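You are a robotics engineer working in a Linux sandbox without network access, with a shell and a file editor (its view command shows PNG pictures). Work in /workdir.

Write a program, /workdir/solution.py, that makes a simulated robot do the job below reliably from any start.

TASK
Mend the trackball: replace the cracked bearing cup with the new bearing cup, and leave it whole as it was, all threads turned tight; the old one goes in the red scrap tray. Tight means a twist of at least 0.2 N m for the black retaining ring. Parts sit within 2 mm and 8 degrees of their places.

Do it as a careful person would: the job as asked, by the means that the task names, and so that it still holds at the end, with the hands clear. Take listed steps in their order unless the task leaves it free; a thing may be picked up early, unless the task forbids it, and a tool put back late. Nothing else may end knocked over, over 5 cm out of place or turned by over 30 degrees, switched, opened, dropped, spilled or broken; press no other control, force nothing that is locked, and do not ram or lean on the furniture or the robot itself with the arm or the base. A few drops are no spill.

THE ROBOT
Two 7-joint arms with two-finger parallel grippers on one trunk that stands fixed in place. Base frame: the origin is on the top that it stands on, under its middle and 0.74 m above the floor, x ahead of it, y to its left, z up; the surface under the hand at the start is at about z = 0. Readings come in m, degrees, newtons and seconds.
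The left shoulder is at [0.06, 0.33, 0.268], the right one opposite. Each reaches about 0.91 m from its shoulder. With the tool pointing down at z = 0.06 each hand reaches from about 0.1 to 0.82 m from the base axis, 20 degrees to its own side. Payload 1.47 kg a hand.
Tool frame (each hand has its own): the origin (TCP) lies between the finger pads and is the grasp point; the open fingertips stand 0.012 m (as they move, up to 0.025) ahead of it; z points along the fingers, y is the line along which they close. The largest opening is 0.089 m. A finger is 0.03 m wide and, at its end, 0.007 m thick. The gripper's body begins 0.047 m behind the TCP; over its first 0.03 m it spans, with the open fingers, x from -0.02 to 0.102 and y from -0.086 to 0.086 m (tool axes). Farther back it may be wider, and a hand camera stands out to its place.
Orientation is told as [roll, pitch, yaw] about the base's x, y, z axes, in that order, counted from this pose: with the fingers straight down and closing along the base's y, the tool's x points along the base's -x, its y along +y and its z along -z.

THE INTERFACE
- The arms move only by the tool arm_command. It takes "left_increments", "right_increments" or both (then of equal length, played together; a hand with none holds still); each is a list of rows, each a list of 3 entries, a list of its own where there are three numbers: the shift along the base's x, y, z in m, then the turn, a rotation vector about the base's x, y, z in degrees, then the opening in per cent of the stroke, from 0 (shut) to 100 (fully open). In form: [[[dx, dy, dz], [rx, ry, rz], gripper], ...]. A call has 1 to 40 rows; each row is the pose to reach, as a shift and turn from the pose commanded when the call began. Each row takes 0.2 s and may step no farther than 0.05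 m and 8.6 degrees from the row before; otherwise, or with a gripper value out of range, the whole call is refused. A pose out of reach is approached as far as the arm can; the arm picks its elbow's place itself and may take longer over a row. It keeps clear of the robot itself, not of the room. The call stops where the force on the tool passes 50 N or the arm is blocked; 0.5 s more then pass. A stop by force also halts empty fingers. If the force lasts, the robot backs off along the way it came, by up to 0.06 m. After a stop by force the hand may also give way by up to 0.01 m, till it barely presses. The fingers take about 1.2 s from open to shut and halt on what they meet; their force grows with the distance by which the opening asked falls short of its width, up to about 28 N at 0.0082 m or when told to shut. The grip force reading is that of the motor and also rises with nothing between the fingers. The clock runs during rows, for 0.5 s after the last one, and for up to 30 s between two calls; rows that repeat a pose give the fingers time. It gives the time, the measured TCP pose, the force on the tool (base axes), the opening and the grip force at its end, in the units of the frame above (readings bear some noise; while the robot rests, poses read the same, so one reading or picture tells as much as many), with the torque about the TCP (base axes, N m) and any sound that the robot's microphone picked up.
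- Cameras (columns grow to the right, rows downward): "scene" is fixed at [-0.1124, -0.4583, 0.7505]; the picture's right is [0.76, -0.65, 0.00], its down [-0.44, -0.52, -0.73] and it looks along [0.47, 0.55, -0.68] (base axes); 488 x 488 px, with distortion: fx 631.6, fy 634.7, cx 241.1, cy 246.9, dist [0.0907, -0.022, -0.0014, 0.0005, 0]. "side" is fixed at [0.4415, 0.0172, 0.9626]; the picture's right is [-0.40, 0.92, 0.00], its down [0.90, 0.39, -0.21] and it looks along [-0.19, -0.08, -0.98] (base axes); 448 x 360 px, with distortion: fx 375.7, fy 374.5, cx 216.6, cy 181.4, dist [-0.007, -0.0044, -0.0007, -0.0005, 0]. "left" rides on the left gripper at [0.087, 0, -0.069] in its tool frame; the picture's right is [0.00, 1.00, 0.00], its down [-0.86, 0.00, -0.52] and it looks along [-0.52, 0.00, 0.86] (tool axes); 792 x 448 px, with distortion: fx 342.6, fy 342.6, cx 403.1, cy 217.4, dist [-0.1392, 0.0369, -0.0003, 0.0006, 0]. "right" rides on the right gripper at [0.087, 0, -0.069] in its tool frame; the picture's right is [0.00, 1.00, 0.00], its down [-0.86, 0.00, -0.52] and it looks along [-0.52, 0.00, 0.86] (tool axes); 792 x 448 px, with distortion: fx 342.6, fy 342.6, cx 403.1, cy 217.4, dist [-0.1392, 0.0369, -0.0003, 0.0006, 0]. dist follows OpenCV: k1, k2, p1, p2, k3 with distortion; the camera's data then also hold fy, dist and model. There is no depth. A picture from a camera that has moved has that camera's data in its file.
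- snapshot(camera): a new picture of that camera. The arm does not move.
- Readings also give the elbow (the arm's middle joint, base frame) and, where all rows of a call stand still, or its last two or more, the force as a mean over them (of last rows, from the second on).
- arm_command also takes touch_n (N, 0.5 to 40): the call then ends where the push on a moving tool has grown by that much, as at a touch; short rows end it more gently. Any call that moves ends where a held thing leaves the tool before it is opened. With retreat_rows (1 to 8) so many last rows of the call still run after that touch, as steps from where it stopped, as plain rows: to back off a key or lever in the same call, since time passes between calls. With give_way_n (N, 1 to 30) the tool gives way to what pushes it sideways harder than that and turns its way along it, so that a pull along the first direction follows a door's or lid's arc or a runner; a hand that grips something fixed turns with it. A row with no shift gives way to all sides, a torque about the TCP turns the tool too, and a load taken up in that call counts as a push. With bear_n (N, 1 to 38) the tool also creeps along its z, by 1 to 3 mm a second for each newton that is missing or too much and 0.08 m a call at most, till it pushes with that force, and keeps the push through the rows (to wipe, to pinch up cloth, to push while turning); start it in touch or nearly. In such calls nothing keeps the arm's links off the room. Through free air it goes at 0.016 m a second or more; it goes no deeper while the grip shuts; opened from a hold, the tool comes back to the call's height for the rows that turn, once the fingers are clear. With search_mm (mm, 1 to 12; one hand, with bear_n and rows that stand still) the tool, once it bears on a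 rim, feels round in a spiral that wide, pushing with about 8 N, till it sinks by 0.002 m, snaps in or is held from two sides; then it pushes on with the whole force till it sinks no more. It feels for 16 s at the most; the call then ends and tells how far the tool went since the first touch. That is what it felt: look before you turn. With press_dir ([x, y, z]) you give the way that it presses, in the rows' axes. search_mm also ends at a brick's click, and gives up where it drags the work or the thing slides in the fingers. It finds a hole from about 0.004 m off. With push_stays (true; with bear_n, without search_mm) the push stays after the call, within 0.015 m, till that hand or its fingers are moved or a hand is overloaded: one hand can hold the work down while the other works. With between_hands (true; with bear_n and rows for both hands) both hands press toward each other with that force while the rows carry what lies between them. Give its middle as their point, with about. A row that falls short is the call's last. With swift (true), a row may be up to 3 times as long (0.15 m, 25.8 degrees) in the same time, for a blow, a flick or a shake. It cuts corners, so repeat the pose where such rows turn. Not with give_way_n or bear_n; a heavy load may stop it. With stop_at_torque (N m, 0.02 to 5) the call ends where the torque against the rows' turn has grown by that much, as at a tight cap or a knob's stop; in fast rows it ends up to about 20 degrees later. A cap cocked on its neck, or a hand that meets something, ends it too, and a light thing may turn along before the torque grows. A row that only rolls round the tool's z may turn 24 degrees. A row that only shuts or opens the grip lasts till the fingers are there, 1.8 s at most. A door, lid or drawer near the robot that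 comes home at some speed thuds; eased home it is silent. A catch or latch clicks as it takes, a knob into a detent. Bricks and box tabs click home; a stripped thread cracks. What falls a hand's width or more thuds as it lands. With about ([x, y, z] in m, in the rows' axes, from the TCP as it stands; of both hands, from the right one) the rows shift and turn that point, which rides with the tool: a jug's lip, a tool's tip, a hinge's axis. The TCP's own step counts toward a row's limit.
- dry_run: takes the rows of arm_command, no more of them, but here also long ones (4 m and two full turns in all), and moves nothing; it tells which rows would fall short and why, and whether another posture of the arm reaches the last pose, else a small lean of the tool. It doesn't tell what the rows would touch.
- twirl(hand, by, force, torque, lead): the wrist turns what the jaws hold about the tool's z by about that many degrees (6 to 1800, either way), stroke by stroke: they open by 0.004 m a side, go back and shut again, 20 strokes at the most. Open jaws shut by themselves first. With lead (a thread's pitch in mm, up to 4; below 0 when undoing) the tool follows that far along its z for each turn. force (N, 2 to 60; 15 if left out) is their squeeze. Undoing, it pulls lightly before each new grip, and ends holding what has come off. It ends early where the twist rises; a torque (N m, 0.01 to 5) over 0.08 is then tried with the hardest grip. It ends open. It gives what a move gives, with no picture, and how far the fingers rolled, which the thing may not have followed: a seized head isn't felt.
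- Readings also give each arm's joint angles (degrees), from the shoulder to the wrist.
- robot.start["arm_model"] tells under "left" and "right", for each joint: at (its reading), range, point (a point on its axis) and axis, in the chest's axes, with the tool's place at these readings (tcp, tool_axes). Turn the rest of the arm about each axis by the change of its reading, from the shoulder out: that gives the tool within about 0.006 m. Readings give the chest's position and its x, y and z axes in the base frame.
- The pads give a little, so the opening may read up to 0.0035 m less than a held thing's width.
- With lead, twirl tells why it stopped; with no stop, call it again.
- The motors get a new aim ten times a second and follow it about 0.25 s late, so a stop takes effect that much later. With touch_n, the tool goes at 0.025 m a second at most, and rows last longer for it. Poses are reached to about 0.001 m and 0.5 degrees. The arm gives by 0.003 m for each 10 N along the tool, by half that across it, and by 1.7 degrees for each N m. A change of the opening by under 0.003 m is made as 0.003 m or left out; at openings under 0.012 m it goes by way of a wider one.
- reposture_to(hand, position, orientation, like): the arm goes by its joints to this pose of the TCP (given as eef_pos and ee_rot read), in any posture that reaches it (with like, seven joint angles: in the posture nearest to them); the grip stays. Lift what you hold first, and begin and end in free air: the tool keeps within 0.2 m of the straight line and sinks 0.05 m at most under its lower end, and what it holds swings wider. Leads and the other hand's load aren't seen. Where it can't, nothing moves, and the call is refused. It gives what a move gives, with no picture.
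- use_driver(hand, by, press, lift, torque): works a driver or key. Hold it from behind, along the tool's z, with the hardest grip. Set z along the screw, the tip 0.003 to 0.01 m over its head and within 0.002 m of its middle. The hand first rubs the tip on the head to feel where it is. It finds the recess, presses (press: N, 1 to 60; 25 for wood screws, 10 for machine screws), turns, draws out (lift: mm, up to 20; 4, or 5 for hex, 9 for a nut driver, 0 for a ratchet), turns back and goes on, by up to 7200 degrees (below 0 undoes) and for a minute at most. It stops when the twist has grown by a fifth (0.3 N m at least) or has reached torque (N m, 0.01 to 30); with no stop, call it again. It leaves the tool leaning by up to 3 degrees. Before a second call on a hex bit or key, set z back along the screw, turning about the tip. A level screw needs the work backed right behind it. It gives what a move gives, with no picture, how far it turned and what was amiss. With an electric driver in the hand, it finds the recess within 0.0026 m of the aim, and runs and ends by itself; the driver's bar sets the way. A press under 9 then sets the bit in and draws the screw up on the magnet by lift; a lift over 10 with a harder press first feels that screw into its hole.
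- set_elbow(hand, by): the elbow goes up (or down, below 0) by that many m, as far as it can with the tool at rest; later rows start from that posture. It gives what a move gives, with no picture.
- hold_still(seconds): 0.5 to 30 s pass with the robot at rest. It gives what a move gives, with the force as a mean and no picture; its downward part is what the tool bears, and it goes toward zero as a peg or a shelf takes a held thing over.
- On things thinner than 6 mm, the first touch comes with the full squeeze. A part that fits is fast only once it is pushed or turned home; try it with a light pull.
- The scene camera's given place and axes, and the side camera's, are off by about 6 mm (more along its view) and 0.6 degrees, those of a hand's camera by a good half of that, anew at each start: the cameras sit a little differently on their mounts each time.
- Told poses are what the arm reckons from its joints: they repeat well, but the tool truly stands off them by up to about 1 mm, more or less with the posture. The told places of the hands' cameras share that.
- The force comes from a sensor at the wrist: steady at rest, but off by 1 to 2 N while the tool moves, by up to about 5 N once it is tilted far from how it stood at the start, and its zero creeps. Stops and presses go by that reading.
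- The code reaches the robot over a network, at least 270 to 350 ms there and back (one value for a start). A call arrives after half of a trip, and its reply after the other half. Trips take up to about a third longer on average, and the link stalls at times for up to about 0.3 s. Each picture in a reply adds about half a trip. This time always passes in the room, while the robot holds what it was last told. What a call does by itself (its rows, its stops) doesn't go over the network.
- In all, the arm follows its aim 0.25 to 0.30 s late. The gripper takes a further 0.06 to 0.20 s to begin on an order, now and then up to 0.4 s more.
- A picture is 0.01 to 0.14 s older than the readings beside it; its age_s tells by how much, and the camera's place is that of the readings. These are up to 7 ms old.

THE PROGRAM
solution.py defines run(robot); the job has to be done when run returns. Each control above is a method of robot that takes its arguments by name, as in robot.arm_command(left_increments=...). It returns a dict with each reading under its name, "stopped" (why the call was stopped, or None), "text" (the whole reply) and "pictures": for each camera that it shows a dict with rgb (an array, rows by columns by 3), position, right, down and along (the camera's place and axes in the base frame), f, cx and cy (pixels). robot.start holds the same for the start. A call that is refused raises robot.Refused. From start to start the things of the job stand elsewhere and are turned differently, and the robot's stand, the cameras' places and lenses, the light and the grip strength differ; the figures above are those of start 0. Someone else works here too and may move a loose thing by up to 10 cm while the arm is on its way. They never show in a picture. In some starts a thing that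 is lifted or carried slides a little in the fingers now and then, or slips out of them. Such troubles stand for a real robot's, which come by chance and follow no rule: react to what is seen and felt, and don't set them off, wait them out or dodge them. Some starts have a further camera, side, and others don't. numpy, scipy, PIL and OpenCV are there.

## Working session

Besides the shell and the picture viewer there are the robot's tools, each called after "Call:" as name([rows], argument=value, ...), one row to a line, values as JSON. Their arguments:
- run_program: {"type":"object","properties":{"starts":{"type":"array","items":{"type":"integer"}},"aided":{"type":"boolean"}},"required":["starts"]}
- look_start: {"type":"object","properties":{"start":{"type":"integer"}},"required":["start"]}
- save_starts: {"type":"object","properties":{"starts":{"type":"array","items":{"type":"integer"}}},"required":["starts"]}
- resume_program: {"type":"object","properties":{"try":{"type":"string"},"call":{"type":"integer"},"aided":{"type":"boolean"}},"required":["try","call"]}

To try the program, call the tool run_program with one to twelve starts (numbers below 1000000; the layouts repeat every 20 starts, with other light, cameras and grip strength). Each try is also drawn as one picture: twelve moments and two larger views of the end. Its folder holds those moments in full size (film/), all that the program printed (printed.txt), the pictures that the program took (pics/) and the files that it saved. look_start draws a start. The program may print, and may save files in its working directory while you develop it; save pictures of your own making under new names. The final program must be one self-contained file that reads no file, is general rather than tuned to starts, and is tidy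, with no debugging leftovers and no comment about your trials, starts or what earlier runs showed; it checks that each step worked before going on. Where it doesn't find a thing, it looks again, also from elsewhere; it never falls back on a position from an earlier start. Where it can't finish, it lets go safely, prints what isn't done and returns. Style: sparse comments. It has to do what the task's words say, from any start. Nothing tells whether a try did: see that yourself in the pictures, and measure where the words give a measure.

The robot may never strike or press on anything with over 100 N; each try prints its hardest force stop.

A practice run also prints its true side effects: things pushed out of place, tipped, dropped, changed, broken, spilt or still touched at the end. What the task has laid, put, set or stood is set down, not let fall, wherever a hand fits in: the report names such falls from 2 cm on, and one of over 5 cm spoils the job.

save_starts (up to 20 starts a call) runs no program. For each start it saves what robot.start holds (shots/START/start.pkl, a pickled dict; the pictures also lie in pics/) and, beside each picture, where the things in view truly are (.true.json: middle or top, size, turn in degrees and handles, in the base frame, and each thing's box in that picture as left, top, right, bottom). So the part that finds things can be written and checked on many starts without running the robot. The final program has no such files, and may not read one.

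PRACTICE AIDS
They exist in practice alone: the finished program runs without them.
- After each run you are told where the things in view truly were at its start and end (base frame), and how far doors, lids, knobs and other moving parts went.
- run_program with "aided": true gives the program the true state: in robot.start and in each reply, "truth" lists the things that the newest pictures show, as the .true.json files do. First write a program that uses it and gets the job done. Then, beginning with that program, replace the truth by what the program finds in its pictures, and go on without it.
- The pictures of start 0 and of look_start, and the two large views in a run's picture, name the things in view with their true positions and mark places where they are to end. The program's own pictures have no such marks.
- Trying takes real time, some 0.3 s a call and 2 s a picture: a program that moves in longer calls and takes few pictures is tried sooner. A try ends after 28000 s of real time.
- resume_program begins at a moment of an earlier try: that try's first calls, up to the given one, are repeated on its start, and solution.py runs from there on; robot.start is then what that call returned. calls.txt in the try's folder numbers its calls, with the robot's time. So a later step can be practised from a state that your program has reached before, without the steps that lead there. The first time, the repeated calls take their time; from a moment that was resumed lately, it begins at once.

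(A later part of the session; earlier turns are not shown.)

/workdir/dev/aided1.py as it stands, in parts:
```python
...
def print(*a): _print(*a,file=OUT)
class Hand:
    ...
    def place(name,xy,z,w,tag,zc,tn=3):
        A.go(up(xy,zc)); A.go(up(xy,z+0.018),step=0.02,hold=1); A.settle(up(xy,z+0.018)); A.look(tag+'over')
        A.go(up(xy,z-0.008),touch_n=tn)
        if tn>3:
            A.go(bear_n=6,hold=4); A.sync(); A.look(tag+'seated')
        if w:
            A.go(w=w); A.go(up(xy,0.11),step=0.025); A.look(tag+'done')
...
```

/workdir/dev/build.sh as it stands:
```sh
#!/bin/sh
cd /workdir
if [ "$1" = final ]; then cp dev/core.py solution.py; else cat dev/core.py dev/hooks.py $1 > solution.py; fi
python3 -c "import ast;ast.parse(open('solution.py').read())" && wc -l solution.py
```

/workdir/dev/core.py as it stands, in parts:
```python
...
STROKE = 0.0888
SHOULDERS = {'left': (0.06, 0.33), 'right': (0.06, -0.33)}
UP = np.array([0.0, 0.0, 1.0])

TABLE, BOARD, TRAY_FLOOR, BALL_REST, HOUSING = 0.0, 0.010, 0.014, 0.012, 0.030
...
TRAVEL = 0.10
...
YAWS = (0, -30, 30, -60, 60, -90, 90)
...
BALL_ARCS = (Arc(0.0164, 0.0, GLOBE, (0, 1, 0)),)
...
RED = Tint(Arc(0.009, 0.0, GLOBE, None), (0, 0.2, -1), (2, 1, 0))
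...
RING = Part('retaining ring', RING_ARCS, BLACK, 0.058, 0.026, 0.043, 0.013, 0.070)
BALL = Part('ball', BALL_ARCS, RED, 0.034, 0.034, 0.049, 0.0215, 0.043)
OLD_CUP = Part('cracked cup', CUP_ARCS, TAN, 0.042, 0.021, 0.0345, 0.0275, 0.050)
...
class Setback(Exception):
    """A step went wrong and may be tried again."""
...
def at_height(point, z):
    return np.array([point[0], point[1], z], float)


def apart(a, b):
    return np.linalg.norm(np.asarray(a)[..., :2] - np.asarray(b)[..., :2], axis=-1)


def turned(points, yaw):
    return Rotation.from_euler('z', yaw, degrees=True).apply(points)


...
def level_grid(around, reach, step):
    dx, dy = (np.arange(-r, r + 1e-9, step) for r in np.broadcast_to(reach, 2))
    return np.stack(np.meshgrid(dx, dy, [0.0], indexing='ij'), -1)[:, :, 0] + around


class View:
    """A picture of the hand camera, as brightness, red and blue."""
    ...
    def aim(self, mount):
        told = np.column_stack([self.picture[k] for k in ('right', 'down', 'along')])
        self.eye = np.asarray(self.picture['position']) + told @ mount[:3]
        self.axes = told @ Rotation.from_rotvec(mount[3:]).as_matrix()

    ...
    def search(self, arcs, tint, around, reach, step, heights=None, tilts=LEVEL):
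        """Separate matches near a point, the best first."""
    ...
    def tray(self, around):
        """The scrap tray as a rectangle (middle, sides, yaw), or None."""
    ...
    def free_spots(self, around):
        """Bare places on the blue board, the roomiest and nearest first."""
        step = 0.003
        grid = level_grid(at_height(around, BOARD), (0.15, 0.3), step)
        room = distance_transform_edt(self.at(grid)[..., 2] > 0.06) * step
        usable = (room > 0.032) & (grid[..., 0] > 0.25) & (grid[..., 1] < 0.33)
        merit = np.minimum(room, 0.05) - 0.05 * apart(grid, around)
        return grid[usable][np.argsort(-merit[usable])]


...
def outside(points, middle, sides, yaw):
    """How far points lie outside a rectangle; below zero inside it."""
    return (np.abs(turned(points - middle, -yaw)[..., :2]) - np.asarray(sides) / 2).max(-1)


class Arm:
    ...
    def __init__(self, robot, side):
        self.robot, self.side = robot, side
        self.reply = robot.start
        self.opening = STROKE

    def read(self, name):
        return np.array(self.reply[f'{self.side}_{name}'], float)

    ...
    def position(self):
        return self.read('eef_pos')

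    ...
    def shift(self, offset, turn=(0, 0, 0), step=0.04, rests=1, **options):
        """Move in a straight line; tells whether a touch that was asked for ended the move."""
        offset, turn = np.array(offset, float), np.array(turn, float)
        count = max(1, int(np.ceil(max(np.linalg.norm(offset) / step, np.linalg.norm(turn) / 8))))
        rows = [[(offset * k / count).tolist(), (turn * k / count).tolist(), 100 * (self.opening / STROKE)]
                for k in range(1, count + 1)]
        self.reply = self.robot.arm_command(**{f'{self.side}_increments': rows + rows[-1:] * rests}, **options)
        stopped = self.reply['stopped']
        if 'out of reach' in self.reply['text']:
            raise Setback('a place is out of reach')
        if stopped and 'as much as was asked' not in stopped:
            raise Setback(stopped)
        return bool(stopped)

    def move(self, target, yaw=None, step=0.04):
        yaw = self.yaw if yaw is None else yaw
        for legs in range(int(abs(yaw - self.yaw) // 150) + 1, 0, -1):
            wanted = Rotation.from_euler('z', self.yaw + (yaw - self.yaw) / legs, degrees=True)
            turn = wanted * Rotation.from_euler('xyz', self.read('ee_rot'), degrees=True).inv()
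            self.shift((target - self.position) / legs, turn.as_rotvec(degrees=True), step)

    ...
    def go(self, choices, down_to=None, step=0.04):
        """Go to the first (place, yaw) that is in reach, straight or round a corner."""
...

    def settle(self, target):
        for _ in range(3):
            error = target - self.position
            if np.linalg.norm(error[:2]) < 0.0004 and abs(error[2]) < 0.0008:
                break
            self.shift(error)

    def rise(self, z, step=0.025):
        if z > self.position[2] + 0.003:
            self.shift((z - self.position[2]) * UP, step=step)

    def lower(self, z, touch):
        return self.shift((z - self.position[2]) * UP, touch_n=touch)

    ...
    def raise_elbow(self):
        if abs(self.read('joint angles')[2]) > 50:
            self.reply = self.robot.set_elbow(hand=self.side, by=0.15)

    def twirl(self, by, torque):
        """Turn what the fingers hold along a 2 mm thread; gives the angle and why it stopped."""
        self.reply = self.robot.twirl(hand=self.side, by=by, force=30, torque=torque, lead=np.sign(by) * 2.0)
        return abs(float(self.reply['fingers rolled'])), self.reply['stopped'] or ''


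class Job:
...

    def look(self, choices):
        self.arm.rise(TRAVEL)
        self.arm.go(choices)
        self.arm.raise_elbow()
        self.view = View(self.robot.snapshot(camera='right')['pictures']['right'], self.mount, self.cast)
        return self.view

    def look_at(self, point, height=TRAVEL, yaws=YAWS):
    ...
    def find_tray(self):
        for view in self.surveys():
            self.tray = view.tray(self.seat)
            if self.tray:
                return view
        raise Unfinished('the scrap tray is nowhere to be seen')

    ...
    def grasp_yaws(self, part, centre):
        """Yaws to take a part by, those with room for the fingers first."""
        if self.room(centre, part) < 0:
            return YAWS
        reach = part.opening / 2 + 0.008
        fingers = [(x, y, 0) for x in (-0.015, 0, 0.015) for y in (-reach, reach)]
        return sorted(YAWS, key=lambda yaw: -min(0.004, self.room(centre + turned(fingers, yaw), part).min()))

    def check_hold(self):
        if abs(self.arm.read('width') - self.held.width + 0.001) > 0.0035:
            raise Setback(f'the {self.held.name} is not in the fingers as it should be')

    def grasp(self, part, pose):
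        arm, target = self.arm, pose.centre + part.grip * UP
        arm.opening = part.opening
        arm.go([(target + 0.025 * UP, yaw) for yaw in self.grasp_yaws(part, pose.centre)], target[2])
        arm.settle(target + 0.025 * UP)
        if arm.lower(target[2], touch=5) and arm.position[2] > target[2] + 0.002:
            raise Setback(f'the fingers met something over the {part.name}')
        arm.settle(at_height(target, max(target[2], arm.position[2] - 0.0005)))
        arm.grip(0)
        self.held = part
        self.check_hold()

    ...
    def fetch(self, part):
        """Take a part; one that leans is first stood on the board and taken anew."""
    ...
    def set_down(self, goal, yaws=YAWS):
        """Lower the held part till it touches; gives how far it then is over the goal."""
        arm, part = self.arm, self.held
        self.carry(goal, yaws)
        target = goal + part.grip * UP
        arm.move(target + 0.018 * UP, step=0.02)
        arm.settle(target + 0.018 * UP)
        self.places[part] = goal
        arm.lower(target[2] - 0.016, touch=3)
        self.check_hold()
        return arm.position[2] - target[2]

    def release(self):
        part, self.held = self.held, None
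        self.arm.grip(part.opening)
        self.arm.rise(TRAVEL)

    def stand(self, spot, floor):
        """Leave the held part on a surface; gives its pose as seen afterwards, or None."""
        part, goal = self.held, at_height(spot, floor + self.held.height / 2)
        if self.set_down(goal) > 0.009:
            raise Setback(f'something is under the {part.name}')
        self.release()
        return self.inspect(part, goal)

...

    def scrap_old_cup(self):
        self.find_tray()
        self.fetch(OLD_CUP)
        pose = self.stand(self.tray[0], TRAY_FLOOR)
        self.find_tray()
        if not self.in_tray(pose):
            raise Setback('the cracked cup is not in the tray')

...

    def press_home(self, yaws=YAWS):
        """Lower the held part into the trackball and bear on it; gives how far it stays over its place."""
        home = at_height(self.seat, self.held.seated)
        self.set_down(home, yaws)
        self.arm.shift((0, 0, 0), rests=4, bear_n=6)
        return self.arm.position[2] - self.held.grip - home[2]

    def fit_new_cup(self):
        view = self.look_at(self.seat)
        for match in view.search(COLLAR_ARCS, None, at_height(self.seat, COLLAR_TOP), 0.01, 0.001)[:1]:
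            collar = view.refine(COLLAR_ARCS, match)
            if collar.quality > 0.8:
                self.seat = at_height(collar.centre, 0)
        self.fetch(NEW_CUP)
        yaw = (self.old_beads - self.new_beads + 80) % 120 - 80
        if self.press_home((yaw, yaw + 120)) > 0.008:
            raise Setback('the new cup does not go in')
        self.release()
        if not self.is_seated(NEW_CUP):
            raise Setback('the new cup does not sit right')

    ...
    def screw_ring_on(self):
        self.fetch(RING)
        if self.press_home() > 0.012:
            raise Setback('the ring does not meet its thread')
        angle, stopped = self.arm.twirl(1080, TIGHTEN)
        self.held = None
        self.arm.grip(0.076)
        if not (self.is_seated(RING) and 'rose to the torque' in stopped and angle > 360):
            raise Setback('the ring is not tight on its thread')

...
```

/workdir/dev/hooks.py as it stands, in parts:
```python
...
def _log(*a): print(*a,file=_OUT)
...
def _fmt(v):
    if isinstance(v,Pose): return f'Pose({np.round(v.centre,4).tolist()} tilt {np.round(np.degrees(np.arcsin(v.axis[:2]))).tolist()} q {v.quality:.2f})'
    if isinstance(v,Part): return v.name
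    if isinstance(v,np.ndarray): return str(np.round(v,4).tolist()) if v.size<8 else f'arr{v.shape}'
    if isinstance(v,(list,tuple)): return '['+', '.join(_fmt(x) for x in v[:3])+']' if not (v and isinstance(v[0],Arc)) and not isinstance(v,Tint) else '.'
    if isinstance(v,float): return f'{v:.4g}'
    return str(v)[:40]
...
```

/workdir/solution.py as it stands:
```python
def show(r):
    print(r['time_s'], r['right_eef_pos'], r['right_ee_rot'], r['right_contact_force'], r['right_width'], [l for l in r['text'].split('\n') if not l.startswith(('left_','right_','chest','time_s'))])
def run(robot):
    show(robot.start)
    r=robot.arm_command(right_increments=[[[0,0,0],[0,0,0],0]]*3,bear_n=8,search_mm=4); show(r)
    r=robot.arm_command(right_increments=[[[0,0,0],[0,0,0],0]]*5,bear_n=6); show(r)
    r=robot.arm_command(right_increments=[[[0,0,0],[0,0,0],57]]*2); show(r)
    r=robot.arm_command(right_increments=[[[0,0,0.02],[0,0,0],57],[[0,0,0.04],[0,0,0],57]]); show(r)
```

```bash
cd /workdir; python3 - <<'EOF'
s=open('dev/core.py').read()
def rep(a,b,n=1):
    global s
    assert s.count(a)==n,(a,s.count(a))
    s=s.replace(a,b)
rep("""        self.opening = STROKE

""","""        self.opening = STROKE
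        self.aim = self.position

""")
rep("""        stopped = self.reply['stopped']
        if 'out of reach' in self.reply['text']:
            raise Setback('a place is out of reach')
        if stopped and 'as much as was asked' not in stopped:
            raise Setback(stopped)
""","""        stopped = self.reply['stopped']
        # Each move ends with a scatter of its own, so the aim follows the readings only in part.
        miss = self.position - (self.aim + offset)
        self.aim = self.position - (0 if stopped or np.linalg.norm(miss) > 0.002 else 0.75 * miss)
        if 'out of reach' in self.reply['text']:
            raise Setback('a place is out of reach')
        if stopped and 'as much as was asked' not in stopped and 'it sank' not in stopped:
            raise Setback(stopped)
""")
rep("self.shift((target - self.position) / legs,","self.shift((target - self.aim) / legs,")
rep("""    def settle(self, target):
        for _ in range(3):
            error = target - self.position
            if np.linalg.norm(error[:2]) < 0.0004 and abs(error[2]) < 0.0008:
                break
            self.shift(error)

""","")
rep("self.shift((z - self.position[2]) * UP, step=step)","self.shift((z - self.aim[2]) * UP, step=step)")
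rep("return self.shift((z - self.position[2]) * UP, touch_n=touch)","return self.shift((z - self.aim[2]) * UP, touch_n=touch)")
rep("""            self.reply = self.robot.set_elbow(hand=self.side, by=0.15)
""","""            self.reply = self.robot.set_elbow(hand=self.side, by=0.15)
            self.aim = self.position
""")
rep("""lead=np.sign(by) * 2.0)
""","""lead=np.sign(by) * 2.0)
        self.aim = self.position
""")
rep("""    def look(self, choices):
        self.arm.rise(TRAVEL)
        self.arm.go(choices)
        self.arm.raise_elbow()
        self.view = View(self.robot.snapshot(camera='right')['pictures']['right'], self.mount, self.cast)
        return self.view
""","""    def snapshot(self):
        self.view = View(self.robot.snapshot(camera='right')['pictures']['right'], self.mount, self.cast)
        return self.view

    def look(self, choices):
        self.arm.rise(TRAVEL)
        self.arm.go(choices)
        self.arm.raise_elbow()
        return self.snapshot()
""")
rep("""        arm.settle(target + 0.025 * UP)
""","")
rep("""        arm.settle(at_height(target, max(target[2], arm.position[2] - 0.0005)))
""","")
rep("""        target = goal + part.grip * UP
        arm.move(target + 0.018 * UP, step=0.02)
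        arm.settle(target + 0.018 * UP)
        self.places[part] = goal
        arm.lower(target[2] - 0.016, touch=3)
        self.check_hold()
        return arm.position[2] - target[2]
""","""        self.places[part] = goal
        target = goal + part.grip * UP
        for _ in range(3):
            arm.move(target + 0.018 * UP, step=0.02)
            arm.lower(target[2] - 0.016, touch=3)
            self.check_hold()
            # A ball that has slid in the fingers would roll away from where it touches.
            seen = self.snapshot().search(BALL_ARCS, RED, goal, 0.018, 0.0008) if part is BALL else None
            if not seen or apart(seen[0].centre, goal) < 0.003:
                return arm.position[2] - target[2]
            target = target + goal - seen[0].centre
            arm.rise(target[2] + 0.018)
        raise Setback('the ball is not over its place')
""")
rep("""    def scrap_old_cup(self):
        self.find_tray()
        self.fetch(OLD_CUP)
        pose = self.stand(self.tray[0], TRAY_FLOOR)
""","""    def tray_spot(self):
        \"\"\"The tray's middle, or a place in it farther out where that is too near the shoulder.\"\"\"
        spots = level_grid(self.tray[0], 0.024, 0.002)
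        spots = spots[outside(spots, *self.tray) < -0.032]
        cramped = np.maximum(NEAREST - apart(spots, SHOULDERS['right']), 0)
        return spots[np.argmin(apart(spots, self.tray[0]) + 3 * cramped)]

    def scrap_old_cup(self):
        self.find_tray()
        self.fetch(OLD_CUP)
        pose = self.stand(self.tray_spot(), TRAY_FLOOR)
""")
rep("""UP = np.array([0.0, 0.0, 1.0])
""","""NEAREST = 0.21  # to a shoulder
UP = np.array([0.0, 0.0, 1.0])
""")
rep("""        usable = (room > 0.032) & (grid[..., 0] > 0.25) & (grid[..., 1] < 0.33)
""","""        usable = (room > 0.032) & (grid[..., 0] > SHOULDERS['right'][0] + NEAREST) & (grid[..., 1] < 0.33)
""")
rep('''    def press_home(self, yaws=YAWS):
        """Lower the held part into the trackball and bear on it; gives how far it stays over its place."""
        home = at_height(self.seat, self.held.seated)
        self.set_down(home, yaws)
        self.arm.shift((0, 0, 0), rests=4, bear_n=6)
''','''    def press_home(self, proud, yaws=YAWS):
        """Lower the held part onto the trackball, feeling for the way in if it stays prouder than it should."""
        home = at_height(self.seat, self.held.seated)
        if abs(self.set_down(home, yaws) - proud) > 0.0018:
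            self.arm.shift((0, 0, 0), rests=2, bear_n=8, search_mm=5)
        self.arm.shift((0, 0, 0), rests=4, bear_n=6)
        self.check_hold()
''')
rep("self.press_home((yaw, yaw + 120)) > 0.008","self.press_home(0.0, (yaw, yaw + 120)) > 0.008")
rep("if self.press_home() > 0.012:","if self.press_home(0.004) > 0.012:")
open('dev/core.py','w').write(s)
EOF
cat > dev/inj_slide.py <<'EOF'

# ---- fault injection: off-centre grasps
_grasp=Job.grasp; _done={}
def _g(self,part,pose):
    if not hasattr(self,'rng'): self.rng=np.random.default_rng(int(abs(self.robot.start['right_eef_pos'][0])*1e4+abs(self.robot.start['pictures']['right']['f'])*10))
    seated=apart(pose.centre,self.seat)<0.005
    key=(part.name,seated)
    if not (part is RING and seated) and key not in _done:
        _done[key]=1
        yaw=self.grasp_yaws(part,pose.centre)[0]
        dx=self.rng.choice([-1,1])*self.rng.uniform(0.003,0.009); dz=0 if seated else self.rng.uniform(-0.004,0.001)
        _log('INJECT',part.name,round(dx,4),round(dz,4))
        pose=pose._replace(centre=pose.centre+turned([dx,0,dz],yaw))
    return _grasp(self,part,pose)
Job.grasp=_g
_s2=View.search
def _s3(self,arcs,tint,around,reach,*a,**k):
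    r=_s2(self,arcs,tint,around,reach,*a,**k)
    if arcs is BALL_ARCS and np.max(reach)<0.02: _log('= ballcheck',_fmt(r))
    return r
View.search=_s3
EOF
dev/build.sh dev/inj_slide.py
```

```text
827 solution.py
```

Call:
run_program(starts=[27,30,44,45,46,47], aided=true)

```text
start 27: the program crashed; ended at 152 s after 78 calls; force stops 0; side effects: tb old cup is still touched; picture: runs/018_start27/film.png
truly, at the start (base frame, m): new bearing cup middle [0.314, -0.121, 0.021], turned 137.0 degrees; red ball middle [0.245, 0.0, 0.049], turned -90.0 degrees; black retaining ring middle [0.245, 0.0, 0.043], turned -90.0 degrees; scrap tray top [0.2, -0.205, 0.014], turned -90.0 degrees; leaflet middle [0.517, -0.035, 0.133], turned -84.0 degrees; trackball housing middle [0.245, 0.0, 0.024], turned -90.0 degrees; blue kit board middle [0.255, 0.0, 0.009], turned -90.0 degrees; red scrap tray middle [0.2, -0.205, 0.019], turned -90.0 degrees
truly, at the end (base frame, m): new bearing cup middle [0.314, -0.121, 0.021], turned 137.0 degrees; red ball middle [0.285, 0.125, 0.029], turned -85.0 degrees; black retaining ring middle [0.272, 0.195, 0.023], turned 90.0 degrees; cracked bearing cup middle [0.245, 0.0, 0.035], turned -89.0 degrees; scrap tray top [0.2, -0.205, 0.014], turned -90.0 degrees; trackball housing middle [0.245, 0.0, 0.024], turned -89.0 degrees; blue kit board middle [0.255, 0.0, 0.009], turned -90.0 degrees; red scrap tray middle [0.2, -0.205, 0.019], turned -90.0 degrees; leaflet middle [0.517, -0.035, 0.133], turned -84.0 degrees
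Traceback (most recent call last):
  File "solution.py", line 805, in run
    try: _run(_Spy(robot))
         ~~~~^^^^^^^^^^^^^
  File "solution.py", line 734, in run
    job.attempt(steps[0][1])
    ~~~~~~~~~~~^^^^^^^^^^^^^
  File "solution.py", line 629, in attempt
    return step()
  File "solution.py", line 785, in g
    r=f(self,*a,**k)
  File "solution.py", line 660, in scrap_old_cup
    pose = self.stand(self.tray_spot(), TRAY_FLOOR)
                      ~~~~~~~~~~~~~~^^
  File "solution.py", line 653, in tray_spot
    spots = spots[outside(spots, *self.tray) < -0.032]
                  ~~~~~~~^^^^^^^^^^^^^^^^^^^
  File "solution.py", line 278, in outside
    return (np.abs(turned(points - middle, -yaw)[..., :2]) - np.asarray(sides) / 2).max(-1)
                   ~~~~~~^^^^^^^^^^^^^^^^^^^^^^^
  File "solution.py", line 82, in turned
    return Rotation.from_euler('z', yaw, degrees=True).apply(points)
           ~~~~~~~~~~~~~~~~~~~~~~~~~~~~~~~~~~~~~~~~~~~~~~~~~^^^^^^^^
  File "scipy/spatial/transform/_rotation.pyx", line 2580, in scipy.spatial.transform._rotation.Rotation.apply
ValueError: Expected input of shape (3,) or (P, 3), got (25, 25, 3).

start 30: the program crashed; ended at 156 s after 86 calls; force stops 0; side effects: tb old cup is still touched; picture: runs/018_start30/film.png
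truly, at the start (base frame, m): new bearing cup middle [0.321, -0.019, 0.021], turned -53.0 degrees; red ball middle [0.245, 0.2, 0.049], turned -90.0 degrees; black retaining ring middle [0.245, 0.2, 0.043], turned -90.0 degrees; scrap tray top [0.2, -0.005, 0.014], turned -90.0 degrees; leaflet middle [0.54, 0.223, 0.133], turned -91.0 degrees; red scrap tray middle [0.2, -0.005, 0.019], turned -90.0 degrees; trackball housing middle [0.245, 0.2, 0.024], turned -90.0 degrees; blue kit board middle [0.255, 0.2, 0.009], turned -90.0 degrees
truly, at the end (base frame, m): new bearing cup middle [0.321, -0.019, 0.021], turned -53.0 degrees; red ball middle [0.285, 0.325, 0.029], turned -87.0 degrees; black retaining ring middle [0.291, 0.086, 0.023], turned 89.0 degrees; cracked bearing cup middle [0.245, 0.2, 0.035], turned -89.0 degrees; scrap tray top [0.2, -0.005, 0.014], turned -90.0 degrees; trackball housing middle [0.245, 0.2, 0.024], turned -89.0 degrees; blue kit board middle [0.255, 0.2, 0.009], turned -90.0 degrees; red scrap tray middle [0.2, -0.005, 0.019], turned -90.0 degrees; leaflet middle [0.54, 0.223, 0.133], turned -91.0 degrees
Traceback (most recent call last):
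  File "solution.py", line 805, in run
    try: _run(_Spy(robot))
         ~~~~^^^^^^^^^^^^^
  File "solution.py", line 734, in run
    job.attempt(steps[0][1])
    ~~~~~~~~~~~^^^^^^^^^^^^^
  File "solution.py", line 629, in attempt
    return step()
  File "solution.py", line 785, in g
    r=f(self,*a,**k)
  File "solution.py", line 660, in scrap_old_cup
    pose = self.stand(self.tray_spot(), TRAY_FLOOR)
                      ~~~~~~~~~~~~~~^^
  File "solution.py", line 653, in tray_spot
    spots = spots[outside(spots, *self.tray) < -0.032]
                  ~~~~~~~^^^^^^^^^^^^^^^^^^^
  File "solution.py", line 278, in outside
    return (np.abs(turned(points - middle, -yaw)[..., :2]) - np.asarray(sides) / 2).max(-1)
                   ~~~~~~^^^^^^^^^^^^^^^^^^^^^^^
  File "solution.py", line 82, in turned
    return Rotation.from_euler('z', yaw, degrees=True).apply(points)
           ~~~~~~~~~~~~~~~~~~~~~~~~~~~~~~~~~~~~~~~~~~~~~~~~~^^^^^^^^
  File "scipy/spatial/transform/_rotation.pyx", line 2580, in scipy.spatial.transform._rotation.Rotation.apply
ValueError: Expected input of shape (3,) or (P, 3), got (25, 25, 3).

start 44: the program crashed; ended at 152 s after 83 calls; force stops 0; side effects: tb old cup is still touched; picture: runs/018_start44/film.png
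truly, at the start (base frame, m): new bearing cup middle [0.285, -0.059, 0.021], turned -90.0 degrees; red ball middle [0.245, 0.15, 0.049], turned -90.0 degrees; black retaining ring middle [0.245, 0.15, 0.043], turned -90.0 degrees; scrap tray top [0.2, -0.055, 0.014], turned -90.0 degrees; leaflet middle [0.537, 0.117, 0.133], turned -96.0 degrees; trackball housing middle [0.245, 0.15, 0.024], turned -90.0 degrees; blue kit board middle [0.255, 0.15, 0.009], turned -90.0 degrees; red scrap tray middle [0.2, -0.055, 0.019], turned -90.0 degrees
truly, at the end (base frame, m): new bearing cup middle [0.285, -0.059, 0.021], turned -90.0 degrees; red ball middle [0.285, 0.275, 0.029], turned -83.0 degrees; black retaining ring middle [0.287, 0.037, 0.023], turned 90.0 degrees; cracked bearing cup middle [0.245, 0.151, 0.035], turned -89.0 degrees; scrap tray top [0.2, -0.055, 0.014], turned -90.0 degrees; trackball housing middle [0.245, 0.15, 0.024], turned -89.0 degrees; blue kit board middle [0.255, 0.15, 0.009], turned -90.0 degrees; red scrap tray middle [0.2, -0.055, 0.019], turned -90.0 degrees; leaflet middle [0.537, 0.117, 0.133], turned -96.0 degrees
Traceback (most recent call last):
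  File "solution.py", line 805, in run
    try: _run(_Spy(robot))
         ~~~~^^^^^^^^^^^^^
  File "solution.py", line 734, in run
    job.attempt(steps[0][1])
    ~~~~~~~~~~~^^^^^^^^^^^^^
  File "solution.py", line 629, in attempt
    return step()
  File "solution.py", line 785, in g
    r=f(self,*a,**k)
  File "solution.py", line 660, in scrap_old_cup
    pose = self.stand(self.tray_spot(), TRAY_FLOOR)
                      ~~~~~~~~~~~~~~^^
  File "solution.py", line 653, in tray_spot
    spots = spots[outside(spots, *self.tray) < -0.032]
                  ~~~~~~~^^^^^^^^^^^^^^^^^^^
  File "solution.py", line 278, in outside
    return (np.abs(turned(points - middle, -yaw)[..., :2]) - np.asarray(sides) / 2).max(-1)
                   ~~~~~~^^^^^^^^^^^^^^^^^^^^^^^
  File "solution.py", line 82, in turned
    return Rotation.from_euler('z', yaw, degrees=True).apply(points)
           ~~~~~~~~~~~~~~~~~~~~~~~~~~~~~~~~~~~~~~~~~~~~~~~~~^^^^^^^^
  File "scipy/spatial/transform/_rotation.pyx", line 2580, in scipy.spatial.transform._rotation.Rotation.apply
ValueError: Expected input of shape (3,) or (P, 3), got (25, 25, 3).

start 45: the program crashed; ended at 159 s after 83 calls; force stops 0; side effects: tb old cup is still touched; picture: runs/018_start45/film.png
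truly, at the start (base frame, m): new bearing cup middle [0.302, -0.06, 0.021], turned -46.0 degrees; red ball middle [0.245, 0.1, 0.049], turned -90.0 degrees; black retaining ring middle [0.245, 0.1, 0.043], turned -90.0 degrees; scrap tray top [0.2, -0.105, 0.014], turned -90.0 degrees; leaflet middle [0.558, 0.002, 0.133], turned -89.0 degrees; trackball housing middle [0.245, 0.1, 0.024], turned -90.0 degrees; blue kit board middle [0.255, 0.1, 0.009], turned -90.0 degrees; red scrap tray middle [0.2, -0.105, 0.019], turned -90.0 degrees
truly, at the end (base frame, m): new bearing cup middle [0.302, -0.06, 0.021], turned -46.0 degrees; red ball middle [0.285, 0.225, 0.029], turned -92.0 degrees; black retaining ring middle [0.272, 0.295, 0.023], turned 90.0 degrees; cracked bearing cup middle [0.245, 0.1, 0.035], turned -90.0 degrees; scrap tray top [0.2, -0.105, 0.014], turned -90.0 degrees; trackball housing middle [0.245, 0.1, 0.024], turned -90.0 degrees; blue kit board middle [0.255, 0.1, 0.009], turned -90.0 degrees; red scrap tray middle [0.2, -0.105, 0.019], turned -90.0 degrees; leaflet middle [0.558, 0.002, 0.133], turned -89.0 degrees; second keyboard half middle [0.198, 0.737, 0.021], turned -90.0 degrees
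Traceback (most recent call last):
  File "solution.py", line 805, in run
    try: _run(_Spy(robot))
         ~~~~^^^^^^^^^^^^^
  File "solution.py", line 734, in run
    job.attempt(steps[0][1])
    ~~~~~~~~~~~^^^^^^^^^^^^^
  File "solution.py", line 629, in attempt
    return step()
  File "solution.py", line 785, in g
    r=f(self,*a,**k)
  File "solution.py", line 660, in scrap_old_cup
    pose = self.stand(self.tray_spot(), TRAY_FLOOR)
                      ~~~~~~~~~~~~~~^^
  File "solution.py", line 653, in tray_spot
    spots = spots[outside(spots, *self.tray) < -0.032]
                  ~~~~~~~^^^^^^^^^^^^^^^^^^^
  File "solution.py", line 278, in outside
    return (np.abs(turned(points - middle, -yaw)[..., :2]) - np.asarray(sides) / 2).max(-1)
                   ~~~~~~^^^^^^^^^^^^^^^^^^^^^^^
  File "solution.py", line 82, in turned
    return Rotation.from_euler('z', yaw, degrees=True).apply(points)
           ~~~~~~~~~~~~~~~~~~~~~~~~~~~~~~~~~~~~~~~~~~~~~~~~~^^^^^^^^
  File "scipy/spatial/transform/_rotation.pyx", line 2580, in scipy.spatial.transform._rotation.Rotation.apply
ValueError: Expected input of shape (3,) or (P, 3), got (25, 25, 3).

start 46: the program crashed; ended at 209 s after 95 calls; force stops 0; side effects: tb old cup is still touched; picture: runs/018_start46/film.png
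truly, at the start (base frame, m): new bearing cup middle [0.428, -0.028, 0.018], turned -179.0 degrees; red ball middle [0.295, 0.05, 0.049], turned -90.0 degrees; black retaining ring middle [0.295, 0.05, 0.043], turned -90.0 degrees; cracked bearing cup middle [0.295, 0.05, 0.035], turned -90.0 degrees; scrap tray top [0.269, -0.093, 0.014], turned -52.0 degrees; red scrap tray middle [0.269, -0.093, 0.019], turned -52.0 degrees; leaflet middle [0.587, -0.051, 0.133], turned -89.0 degrees; trackball housing middle [0.295, 0.05, 0.024], turned -90.0 degrees; blue kit board middle [0.305, 0.05, 0.009], turned -90.0 degrees
truly, at the end (base frame, m): new bearing cup middle [0.428, -0.028, 0.018], turned -179.0 degrees; red ball middle [0.335, 0.175, 0.029], turned -89.0 degrees; black retaining ring middle [0.367, -0.058, 0.023], turned 90.0 degrees; cracked bearing cup middle [0.295, 0.05, 0.035], turned -89.0 degrees; scrap tray top [0.269, -0.093, 0.014], turned -52.0 degrees; trackball housing middle [0.295, 0.05, 0.024], turned -89.0 degrees; blue kit board middle [0.305, 0.05, 0.009], turned -90.0 degrees; red scrap tray middle [0.269, -0.093, 0.019], turned -52.0 degrees; leaflet middle [0.587, -0.051, 0.133], turned -89.0 degrees; second keyboard half middle [0.248, 0.687, 0.021], turned -90.0 degrees
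Traceback (most recent call last):
  File "solution.py", line 805, in run
    try: _run(_Spy(robot))
         ~~~~^^^^^^^^^^^^^
  File "solution.py", line 734, in run
    job.attempt(steps[0][1])
    ~~~~~~~~~~~^^^^^^^^^^^^^
  File "solution.py", line 629, in attempt
    return step()
  File "solution.py", line 785, in g
    r=f(self,*a,**k)
  File "solution.py", line 660, in scrap_old_cup
    pose = self.stand(self.tray_spot(), TRAY_FLOOR)
                      ~~~~~~~~~~~~~~^^
  File "solution.py", line 653, in tray_spot
    spots = spots[outside(spots, *self.tray) < -0.032]
                  ~~~~~~~^^^^^^^^^^^^^^^^^^^
  File "solution.py", line 278, in outside
    return (np.abs(turned(points - middle, -yaw)[..., :2]) - np.asarray(sides) / 2).max(-1)
                   ~~~~~~^^^^^^^^^^^^^^^^^^^^^^^
  File "solution.py", line 82, in turned
    return Rotation.from_euler('z', yaw, degrees=True).apply(points)
           ~~~~~~~~~~~~~~~~~~~~~~~~~~~~~~~~~~~~~~~~~~~~~~~~~^^^^^^^^
  File "scipy/spatial/transform/_rotation.pyx", line 2580, in scipy.spatial.transform._rotation.Rotation.apply
ValueError: Expected input of shape (3,) or (P, 3), got (25, 25, 3).

start 47: the program crashed; ended at 156 s after 83 calls; force stops 0; side effects: tb old cup is still touched; picture: runs/018_start47/film.png
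truly, at the start (base frame, m): new bearing cup middle [0.314, -0.121, 0.021], turned 137.0 degrees; red ball middle [0.245, 0.0, 0.049], turned -90.0 degrees; black retaining ring middle [0.245, 0.0, 0.043], turned -90.0 degrees; scrap tray top [0.2, -0.205, 0.014], turned -90.0 degrees; leaflet middle [0.517, -0.035, 0.133], turned -84.0 degrees; red scrap tray middle [0.2, -0.205, 0.019], turned -90.0 degrees; trackball housing middle [0.245, 0.0, 0.024], turned -90.0 degrees; blue kit board middle [0.255, 0.0, 0.009], turned -90.0 degrees
truly, at the end (base frame, m): new bearing cup middle [0.314, -0.121, 0.021], turned 137.0 degrees; red ball middle [0.285, 0.125, 0.029], turned -80.0 degrees; black retaining ring middle [0.273, 0.195, 0.023], turned 90.0 degrees; cracked bearing cup middle [0.245, 0.0, 0.035], turned -89.0 degrees; scrap tray top [0.2, -0.205, 0.014], turned -90.0 degrees; trackball housing middle [0.245, 0.0, 0.024], turned -89.0 degrees; blue kit board middle [0.255, 0.0, 0.009], turned -90.0 degrees; red scrap tray middle [0.2, -0.205, 0.019], turned -90.0 degrees; leaflet middle [0.517, -0.035, 0.133], turned -84.0 degrees; second keyboard half middle [0.198, 0.637, 0.021], turned -90.0 degrees
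Traceback (most recent call last):
  File "solution.py", line 805, in run
    try: _run(_Spy(robot))
         ~~~~^^^^^^^^^^^^^
  File "solution.py", line 734, in run
    job.attempt(steps[0][1])
    ~~~~~~~~~~~^^^^^^^^^^^^^
  File "solution.py", line 629, in attempt
    return step()
  File "solution.py", line 785, in g
    r=f(self,*a,**k)
  File "solution.py", line 660, in scrap_old_cup
    pose = self.stand(self.tray_spot(), TRAY_FLOOR)
                      ~~~~~~~~~~~~~~^^
  File "solution.py", line 653, in tray_spot
    spots = spots[outside(spots, *self.tray) < -0.032]
                  ~~~~~~~^^^^^^^^^^^^^^^^^^^
  File "solution.py", line 278, in outside
    return (np.abs(turned(points - middle, -yaw)[..., :2]) - np.asarray(sides) / 2).max(-1)
                   ~~~~~~^^^^^^^^^^^^^^^^^^^^^^^
  File "solution.py", line 82, in turned
    return Rotation.from_euler('z', yaw, degrees=True).apply(points)
           ~~~~~~~~~~~~~~~~~~~~~~~~~~~~~~~~~~~~~~~~~~~~~~~~~^^^^^^^^
  File "scipy/spatial/transform/_rotation.pyx", line 2580, in scipy.spatial.transform._rotation.Rotation.apply
ValueError: Expected input of shape (3,) or (P, 3), got (25, 25, 3).
```

```bash
cd /workdir; sed -i 's/spots = level_grid(self.tray\[0\], 0.024, 0.002)$/spots = level_grid(self.tray[0], 0.024, 0.002).reshape(-1, 3)/' dev/core.py; python3 - <<'EOF'
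import sys; sys.path.insert(0,'dev')
import core,numpy as np
j=core.Job.__new__(core.Job)
for t in ((np.array([0.198,-0.204,0.014]),np.array([0.112,0.084]),90),(np.array([0.25,-0.1,0.014]),np.array([0.073,0.1]),30)):
    j.tray=t; print(j.tray_spot())
EOF
dev/build.sh dev/inj_slide.py; grep -hE "INJECT|ballcheck|= set_down|ball=" runs/018_start*/out.txt | cut -c1-150 | grep -v house
```

```text
[ 0.206 -0.182  0.014]
[ 0.25  -0.1    0.014]
827 solution.py
= set_down -> 0.0015
INJECT ball 0.0051 0
  #63 SNAP ball=([0.28, 0.125, 0.032], -90.0, 1)
= ballcheck [Pose([0.2838, 0.1252, 0.029] tilt [0.0, 0.0] q 0.93)]
= set_down -> 0.0033
  #68 SNAP ball=([0.285, 0.125, 0.029], -85.0, 44)
INJECT cracked cup -0.0048 0
  #6 SNAP new=([0.321, -0.019, 0.021], -53.0, 0) ball=([0.245, 0.2, 0.049], -90.0, 0) ring=([0.245, 0.2, 0.043], -90.0, 0) tray=([0.2, -0.005, 0.019],
= set_down -> 0.0005
INJECT ball 0.0034 0
  #68 SNAP ball=([0.281, 0.326, 0.031], -89.0, 0)
= ballcheck [Pose([0.2863, 0.3269, 0.029] tilt [0.0, 0.0] q 0.91)]
= set_down -> 0.0021
  #73 SNAP ball=([0.285, 0.325, 0.029], -87.0, 20)
INJECT cracked cup 0.0034 0
= set_down -> 0.0014
INJECT ball 0.0069 0
  #64 SNAP ball=([0.277, 0.276, 0.033], -89.0, 1)
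= ballcheck [Pose([0.2788, 0.2777, 0.029] tilt [0.0, 0.0] q 0.92)]
  #68 SNAP ball=([0.285, 0.275, 0.029], -89.0, 2)
= ballcheck [Pose([0.2852, 0.2761, 0.029] tilt [0.0, 0.0] q 0.94)]
= set_down -> 0.0001
  #73 SNAP ball=([0.285, 0.275, 0.029], -83.0, 6)
INJECT cracked cup 0.0073 0
  #7 SNAP new=([0.302, -0.06, 0.021], -46.0, 0) ball=([0.245, 0.1, 0.049], -90.0, 0) ring=([0.245, 0.1, 0.043], -90.0, 0) old=([0.245, 0.1, 0.035], -9
= set_down -> 0.001
INJECT ball -0.0081 0
  #64 SNAP ball=([0.292, 0.225, 0.032], -91.0, 0)
= ballcheck [Pose([0.2945, 0.2255, 0.029] tilt [0.0, 0.0] q 0.65)]
  #68 SNAP ball=([0.283, 0.224, 0.03], -91.0, 0)
= ballcheck [Pose([0.2849, 0.2231, 0.029] tilt [0.0, 0.0] q 0.61)]
= set_down -> 0.0008
  #73 SNAP ball=([0.285, 0.225, 0.029], -92.0, 15)
INJECT cracked cup -0.0047 0
  #7 SNAP new=([0.428, -0.028, 0.018], -179.0, 25) ball=([0.295, 0.05, 0.049], -90.0, 0) ring=([0.295, 0.05, 0.043], -90.0, 0) old=([0.295, 0.05, 0.03
= set_down -> 0.0005
INJECT ball -0.0064 0
  #76 SNAP ball=([0.34, 0.175, 0.032], -89.0, 1)
= ballcheck [Pose([0.3412, 0.176, 0.029] tilt [0.0, 0.0] q 0.71)]
  #80 SNAP ball=([0.335, 0.175, 0.029], -89.0, 1)
= ballcheck [Pose([0.3364, 0.1752, 0.029] tilt [0.0, 0.0] q 0.72)]
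= set_down -> -0.0003
  #85 SNAP ball=([0.335, 0.175, 0.029], -89.0, 2)
INJECT cracked cup -0.0076 0
= set_down -> 0.0012
INJECT ball 0.009 0
  #64 SNAP ball=([0.275, 0.125, 0.033], -90.0, 1) old=([0.245, -0.001, 0.035], -89.0, 0)
= ballcheck [Pose([0.2801, 0.1262, 0.029] tilt [0.0, 0.0] q 0.93)]
  #68 SNAP ball=([0.282, 0.123, 0.031], -90.0, 1)
= ballcheck [Pose([0.2849, 0.1238, 0.029] tilt [0.0, 0.0] q 0.96)]
= set_down -> 0.0021
  #73 SNAP ball=([0.285, 0.125, 0.029], -80.0, 20)
INJECT cracked cup 0.0087 0
```

Call:
run_program(starts=[27,30,44,45,46,47], aided=true)

```text
start 27: the program ran to its end; ended at 428 s after 214 calls; force stops 0; side effects: none; picture: runs/019_start27/film.png
truly, at the start (base frame, m): new bearing cup middle [0.314, -0.121, 0.021], turned 137.0 degrees; red ball middle [0.245, 0.0, 0.049], turned -90.0 degrees; black retaining ring middle [0.245, 0.0, 0.043], turned -90.0 degrees; scrap tray top [0.2, -0.205, 0.014], turned -90.0 degrees; leaflet middle [0.517, -0.035, 0.133], turned -84.0 degrees; trackball housing middle [0.245, 0.0, 0.024], turned -90.0 degrees; blue kit board middle [0.255, 0.0, 0.009], turned -90.0 degrees; red scrap tray middle [0.2, -0.205, 0.019], turned -90.0 degrees
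truly, at the end (base frame, m): new bearing cup middle [0.245, 0.0, 0.035], turned 150.0 degrees; red ball middle [0.245, 0.0, 0.049], turned -87.0 degrees; black retaining ring middle [0.245, 0.0, 0.043], turned -32.0 degrees; cracked bearing cup middle [0.216, -0.181, 0.025], turned -89.0 degrees; scrap tray top [0.2, -0.205, 0.014], turned -90.0 degrees; trackball housing middle [0.245, 0.0, 0.024], turned -90.0 degrees; blue kit board middle [0.255, 0.0, 0.009], turned -90.0 degrees; leaflet middle [0.517, -0.035, 0.133], turned -84.0 degrees; red scrap tray middle [0.2, -0.205, 0.019], turned -90.0 degrees
! the new cup does not go in
! the ring is not tight on its thread
The trackball is mended.

start 30: the program ran to its end; ended at 463 s after 264 calls; force stops 0; side effects: none; picture: runs/019_start30/film.png
truly, at the start (base frame, m): new bearing cup middle [0.321, -0.019, 0.021], turned -53.0 degrees; red ball middle [0.245, 0.2, 0.049], turned -90.0 degrees; black retaining ring middle [0.245, 0.2, 0.043], turned -90.0 degrees; scrap tray top [0.2, -0.005, 0.014], turned -90.0 degrees; leaflet middle [0.54, 0.223, 0.133], turned -91.0 degrees; red scrap tray middle [0.2, -0.005, 0.019], turned -90.0 degrees; trackball housing middle [0.245, 0.2, 0.024], turned -90.0 degrees; blue kit board middle [0.255, 0.2, 0.009], turned -90.0 degrees
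truly, at the end (base frame, m): new bearing cup middle [0.245, 0.2, 0.042], turned -89.0 degrees; red ball middle [0.285, 0.325, 0.029], turned -86.0 degrees; black retaining ring middle [0.286, 0.086, 0.023], turned 90.0 degrees; cracked bearing cup middle [0.198, -0.006, 0.025], turned -89.0 degrees; scrap tray top [0.2, -0.005, 0.014], turned -90.0 degrees; red scrap tray middle [0.2, -0.005, 0.019], turned -90.0 degrees; trackball housing middle [0.245, 0.2, 0.024], turned -89.0 degrees; blue kit board middle [0.255, 0.2, 0.009], turned -90.0 degrees; leaflet middle [0.54, 0.223, 0.133], turned -91.0 degrees
! the new cup does not sit right
! a place is out of reach
! a place is out of reach
! a place is out of reach
! a place is out of reach
! a place is out of reach
Stopped: a place is out of reach. Not done: fit the new cup; put the ball back; screw the ring on tight; check that the cracked cup is still in the tray

start 44: the program ran to its end; ended at 327 s after 170 calls; force stops 0; side effects: none; picture: runs/019_start44/film.png
truly, at the start (base frame, m): new bearing cup middle [0.285, -0.059, 0.021], turned -90.0 degrees; red ball middle [0.245, 0.15, 0.049], turned -90.0 degrees; black retaining ring middle [0.245, 0.15, 0.043], turned -90.0 degrees; scrap tray top [0.2, -0.055, 0.014], turned -90.0 degrees; leaflet middle [0.537, 0.117, 0.133], turned -96.0 degrees; trackball housing middle [0.245, 0.15, 0.024], turned -90.0 degrees; blue kit board middle [0.255, 0.15, 0.009], turned -90.0 degrees; red scrap tray middle [0.2, -0.055, 0.019], turned -90.0 degrees
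truly, at the end (base frame, m): new bearing cup middle [0.245, 0.151, 0.035], turned -91.0 degrees; red ball middle [0.245, 0.151, 0.049], turned -101.0 degrees; black retaining ring middle [0.245, 0.15, 0.043], turned -89.0 degrees; cracked bearing cup middle [0.193, -0.057, 0.025], turned -89.0 degrees; scrap tray top [0.2, -0.055, 0.014], turned -90.0 degrees; red scrap tray middle [0.2, -0.055, 0.019], turned -90.0 degrees; trackball housing middle [0.245, 0.15, 0.024], turned -91.0 degrees; blue kit board middle [0.255, 0.15, 0.009], turned -90.0 degrees; leaflet middle [0.537, 0.117, 0.133], turned -96.0 degrees
The trackball is mended.

start 45: the program ran to its end; ended at 375 s after 193 calls; force stops 0; side effects: none; picture: runs/019_start45/film.png
truly, at the start (base frame, m): new bearing cup middle [0.302, -0.06, 0.021], turned -46.0 degrees; red ball middle [0.245, 0.1, 0.049], turned -90.0 degrees; black retaining ring middle [0.245, 0.1, 0.043], turned -90.0 degrees; scrap tray top [0.2, -0.105, 0.014], turned -90.0 degrees; leaflet middle [0.558, 0.002, 0.133], turned -89.0 degrees; trackball housing middle [0.245, 0.1, 0.024], turned -90.0 degrees; blue kit board middle [0.255, 0.1, 0.009], turned -90.0 degrees; red scrap tray middle [0.2, -0.105, 0.019], turned -90.0 degrees
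truly, at the end (base frame, m): new bearing cup middle [0.245, 0.1, 0.035], turned -91.0 degrees; red ball middle [0.245, 0.1, 0.049], turned -96.0 degrees; black retaining ring middle [0.245, 0.1, 0.043], turned -90.0 degrees; cracked bearing cup middle [0.205, -0.104, 0.025], turned -90.0 degrees; scrap tray top [0.2, -0.105, 0.014], turned -90.0 degrees; trackball housing middle [0.245, 0.1, 0.024], turned -90.0 degrees; blue kit board middle [0.255, 0.1, 0.009], turned -90.0 degrees; red scrap tray middle [0.2, -0.105, 0.019], turned -90.0 degrees; leaflet middle [0.558, 0.002, 0.133], turned -89.0 degrees; second keyboard half middle [0.198, 0.737, 0.021], turned -90.0 degrees
! the new cup does not go in
The trackball is mended.

start 46: the program ran to its end; ended at 422 s after 215 calls; force stops 0; side effects: none; picture: runs/019_start46/film.png
truly, at the start (base frame, m): new bearing cup middle [0.428, -0.028, 0.018], turned -179.0 degrees; red ball middle [0.295, 0.05, 0.049], turned -90.0 degrees; black retaining ring middle [0.295, 0.05, 0.043], turned -90.0 degrees; cracked bearing cup middle [0.295, 0.05, 0.035], turned -90.0 degrees; scrap tray top [0.269, -0.093, 0.014], turned -52.0 degrees; red scrap tray middle [0.269, -0.093, 0.019], turned -52.0 degrees; leaflet middle [0.587, -0.051, 0.133], turned -89.0 degrees; trackball housing middle [0.295, 0.05, 0.024], turned -90.0 degrees; blue kit board middle [0.305, 0.05, 0.009], turned -90.0 degrees
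truly, at the end (base frame, m): new bearing cup middle [0.296, 0.05, 0.035], turned 152.0 degrees; red ball middle [0.296, 0.05, 0.049], turned -97.0 degrees; black retaining ring middle [0.295, 0.05, 0.043], turned -103.0 degrees; cracked bearing cup middle [0.276, -0.093, 0.025], turned -89.0 degrees; scrap tray top [0.269, -0.093, 0.014], turned -52.0 degrees; trackball housing middle [0.295, 0.05, 0.024], turned -91.0 degrees; blue kit board middle [0.305, 0.05, 0.009], turned -90.0 degrees; red scrap tray middle [0.269, -0.093, 0.019], turned -52.0 degrees; leaflet middle [0.587, -0.051, 0.133], turned -89.0 degrees; second keyboard half middle [0.248, 0.687, 0.021], turned -90.0 degrees
! the ball does not sit right
The trackball is mended.

start 47: the program ran to its end; ended at 336 s after 171 calls; force stops 0; side effects: none; picture: runs/019_start47/film.png
truly, at the start (base frame, m): new bearing cup middle [0.314, -0.121, 0.021], turned 137.0 degrees; red ball middle [0.245, 0.0, 0.049], turned -90.0 degrees; black retaining ring middle [0.245, 0.0, 0.043], turned -90.0 degrees; scrap tray top [0.2, -0.205, 0.014], turned -90.0 degrees; leaflet middle [0.517, -0.035, 0.133], turned -84.0 degrees; red scrap tray middle [0.2, -0.205, 0.019], turned -90.0 degrees; trackball housing middle [0.245, 0.0, 0.024], turned -90.0 degrees; blue kit board middle [0.255, 0.0, 0.009], turned -90.0 degrees
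truly, at the end (base frame, m): new bearing cup middle [0.245, 0.0, 0.035], turned 149.0 degrees; red ball middle [0.245, 0.0, 0.049], turned -75.0 degrees; black retaining ring middle [0.245, 0.0, 0.043], turned -97.0 degrees; cracked bearing cup middle [0.201, -0.183, 0.025], turned -90.0 degrees; scrap tray top [0.2, -0.205, 0.014], turned -90.0 degrees; trackball housing middle [0.245, 0.0, 0.024], turned -91.0 degrees; blue kit board middle [0.255, 0.0, 0.009], turned -90.0 degrees; leaflet middle [0.517, -0.035, 0.133], turned -84.0 degrees; red scrap tray middle [0.2, -0.205, 0.019], turned -90.0 degrees; second keyboard half middle [0.198, 0.637, 0.021], turned -90.0 degrees
The trackball is mended.
```

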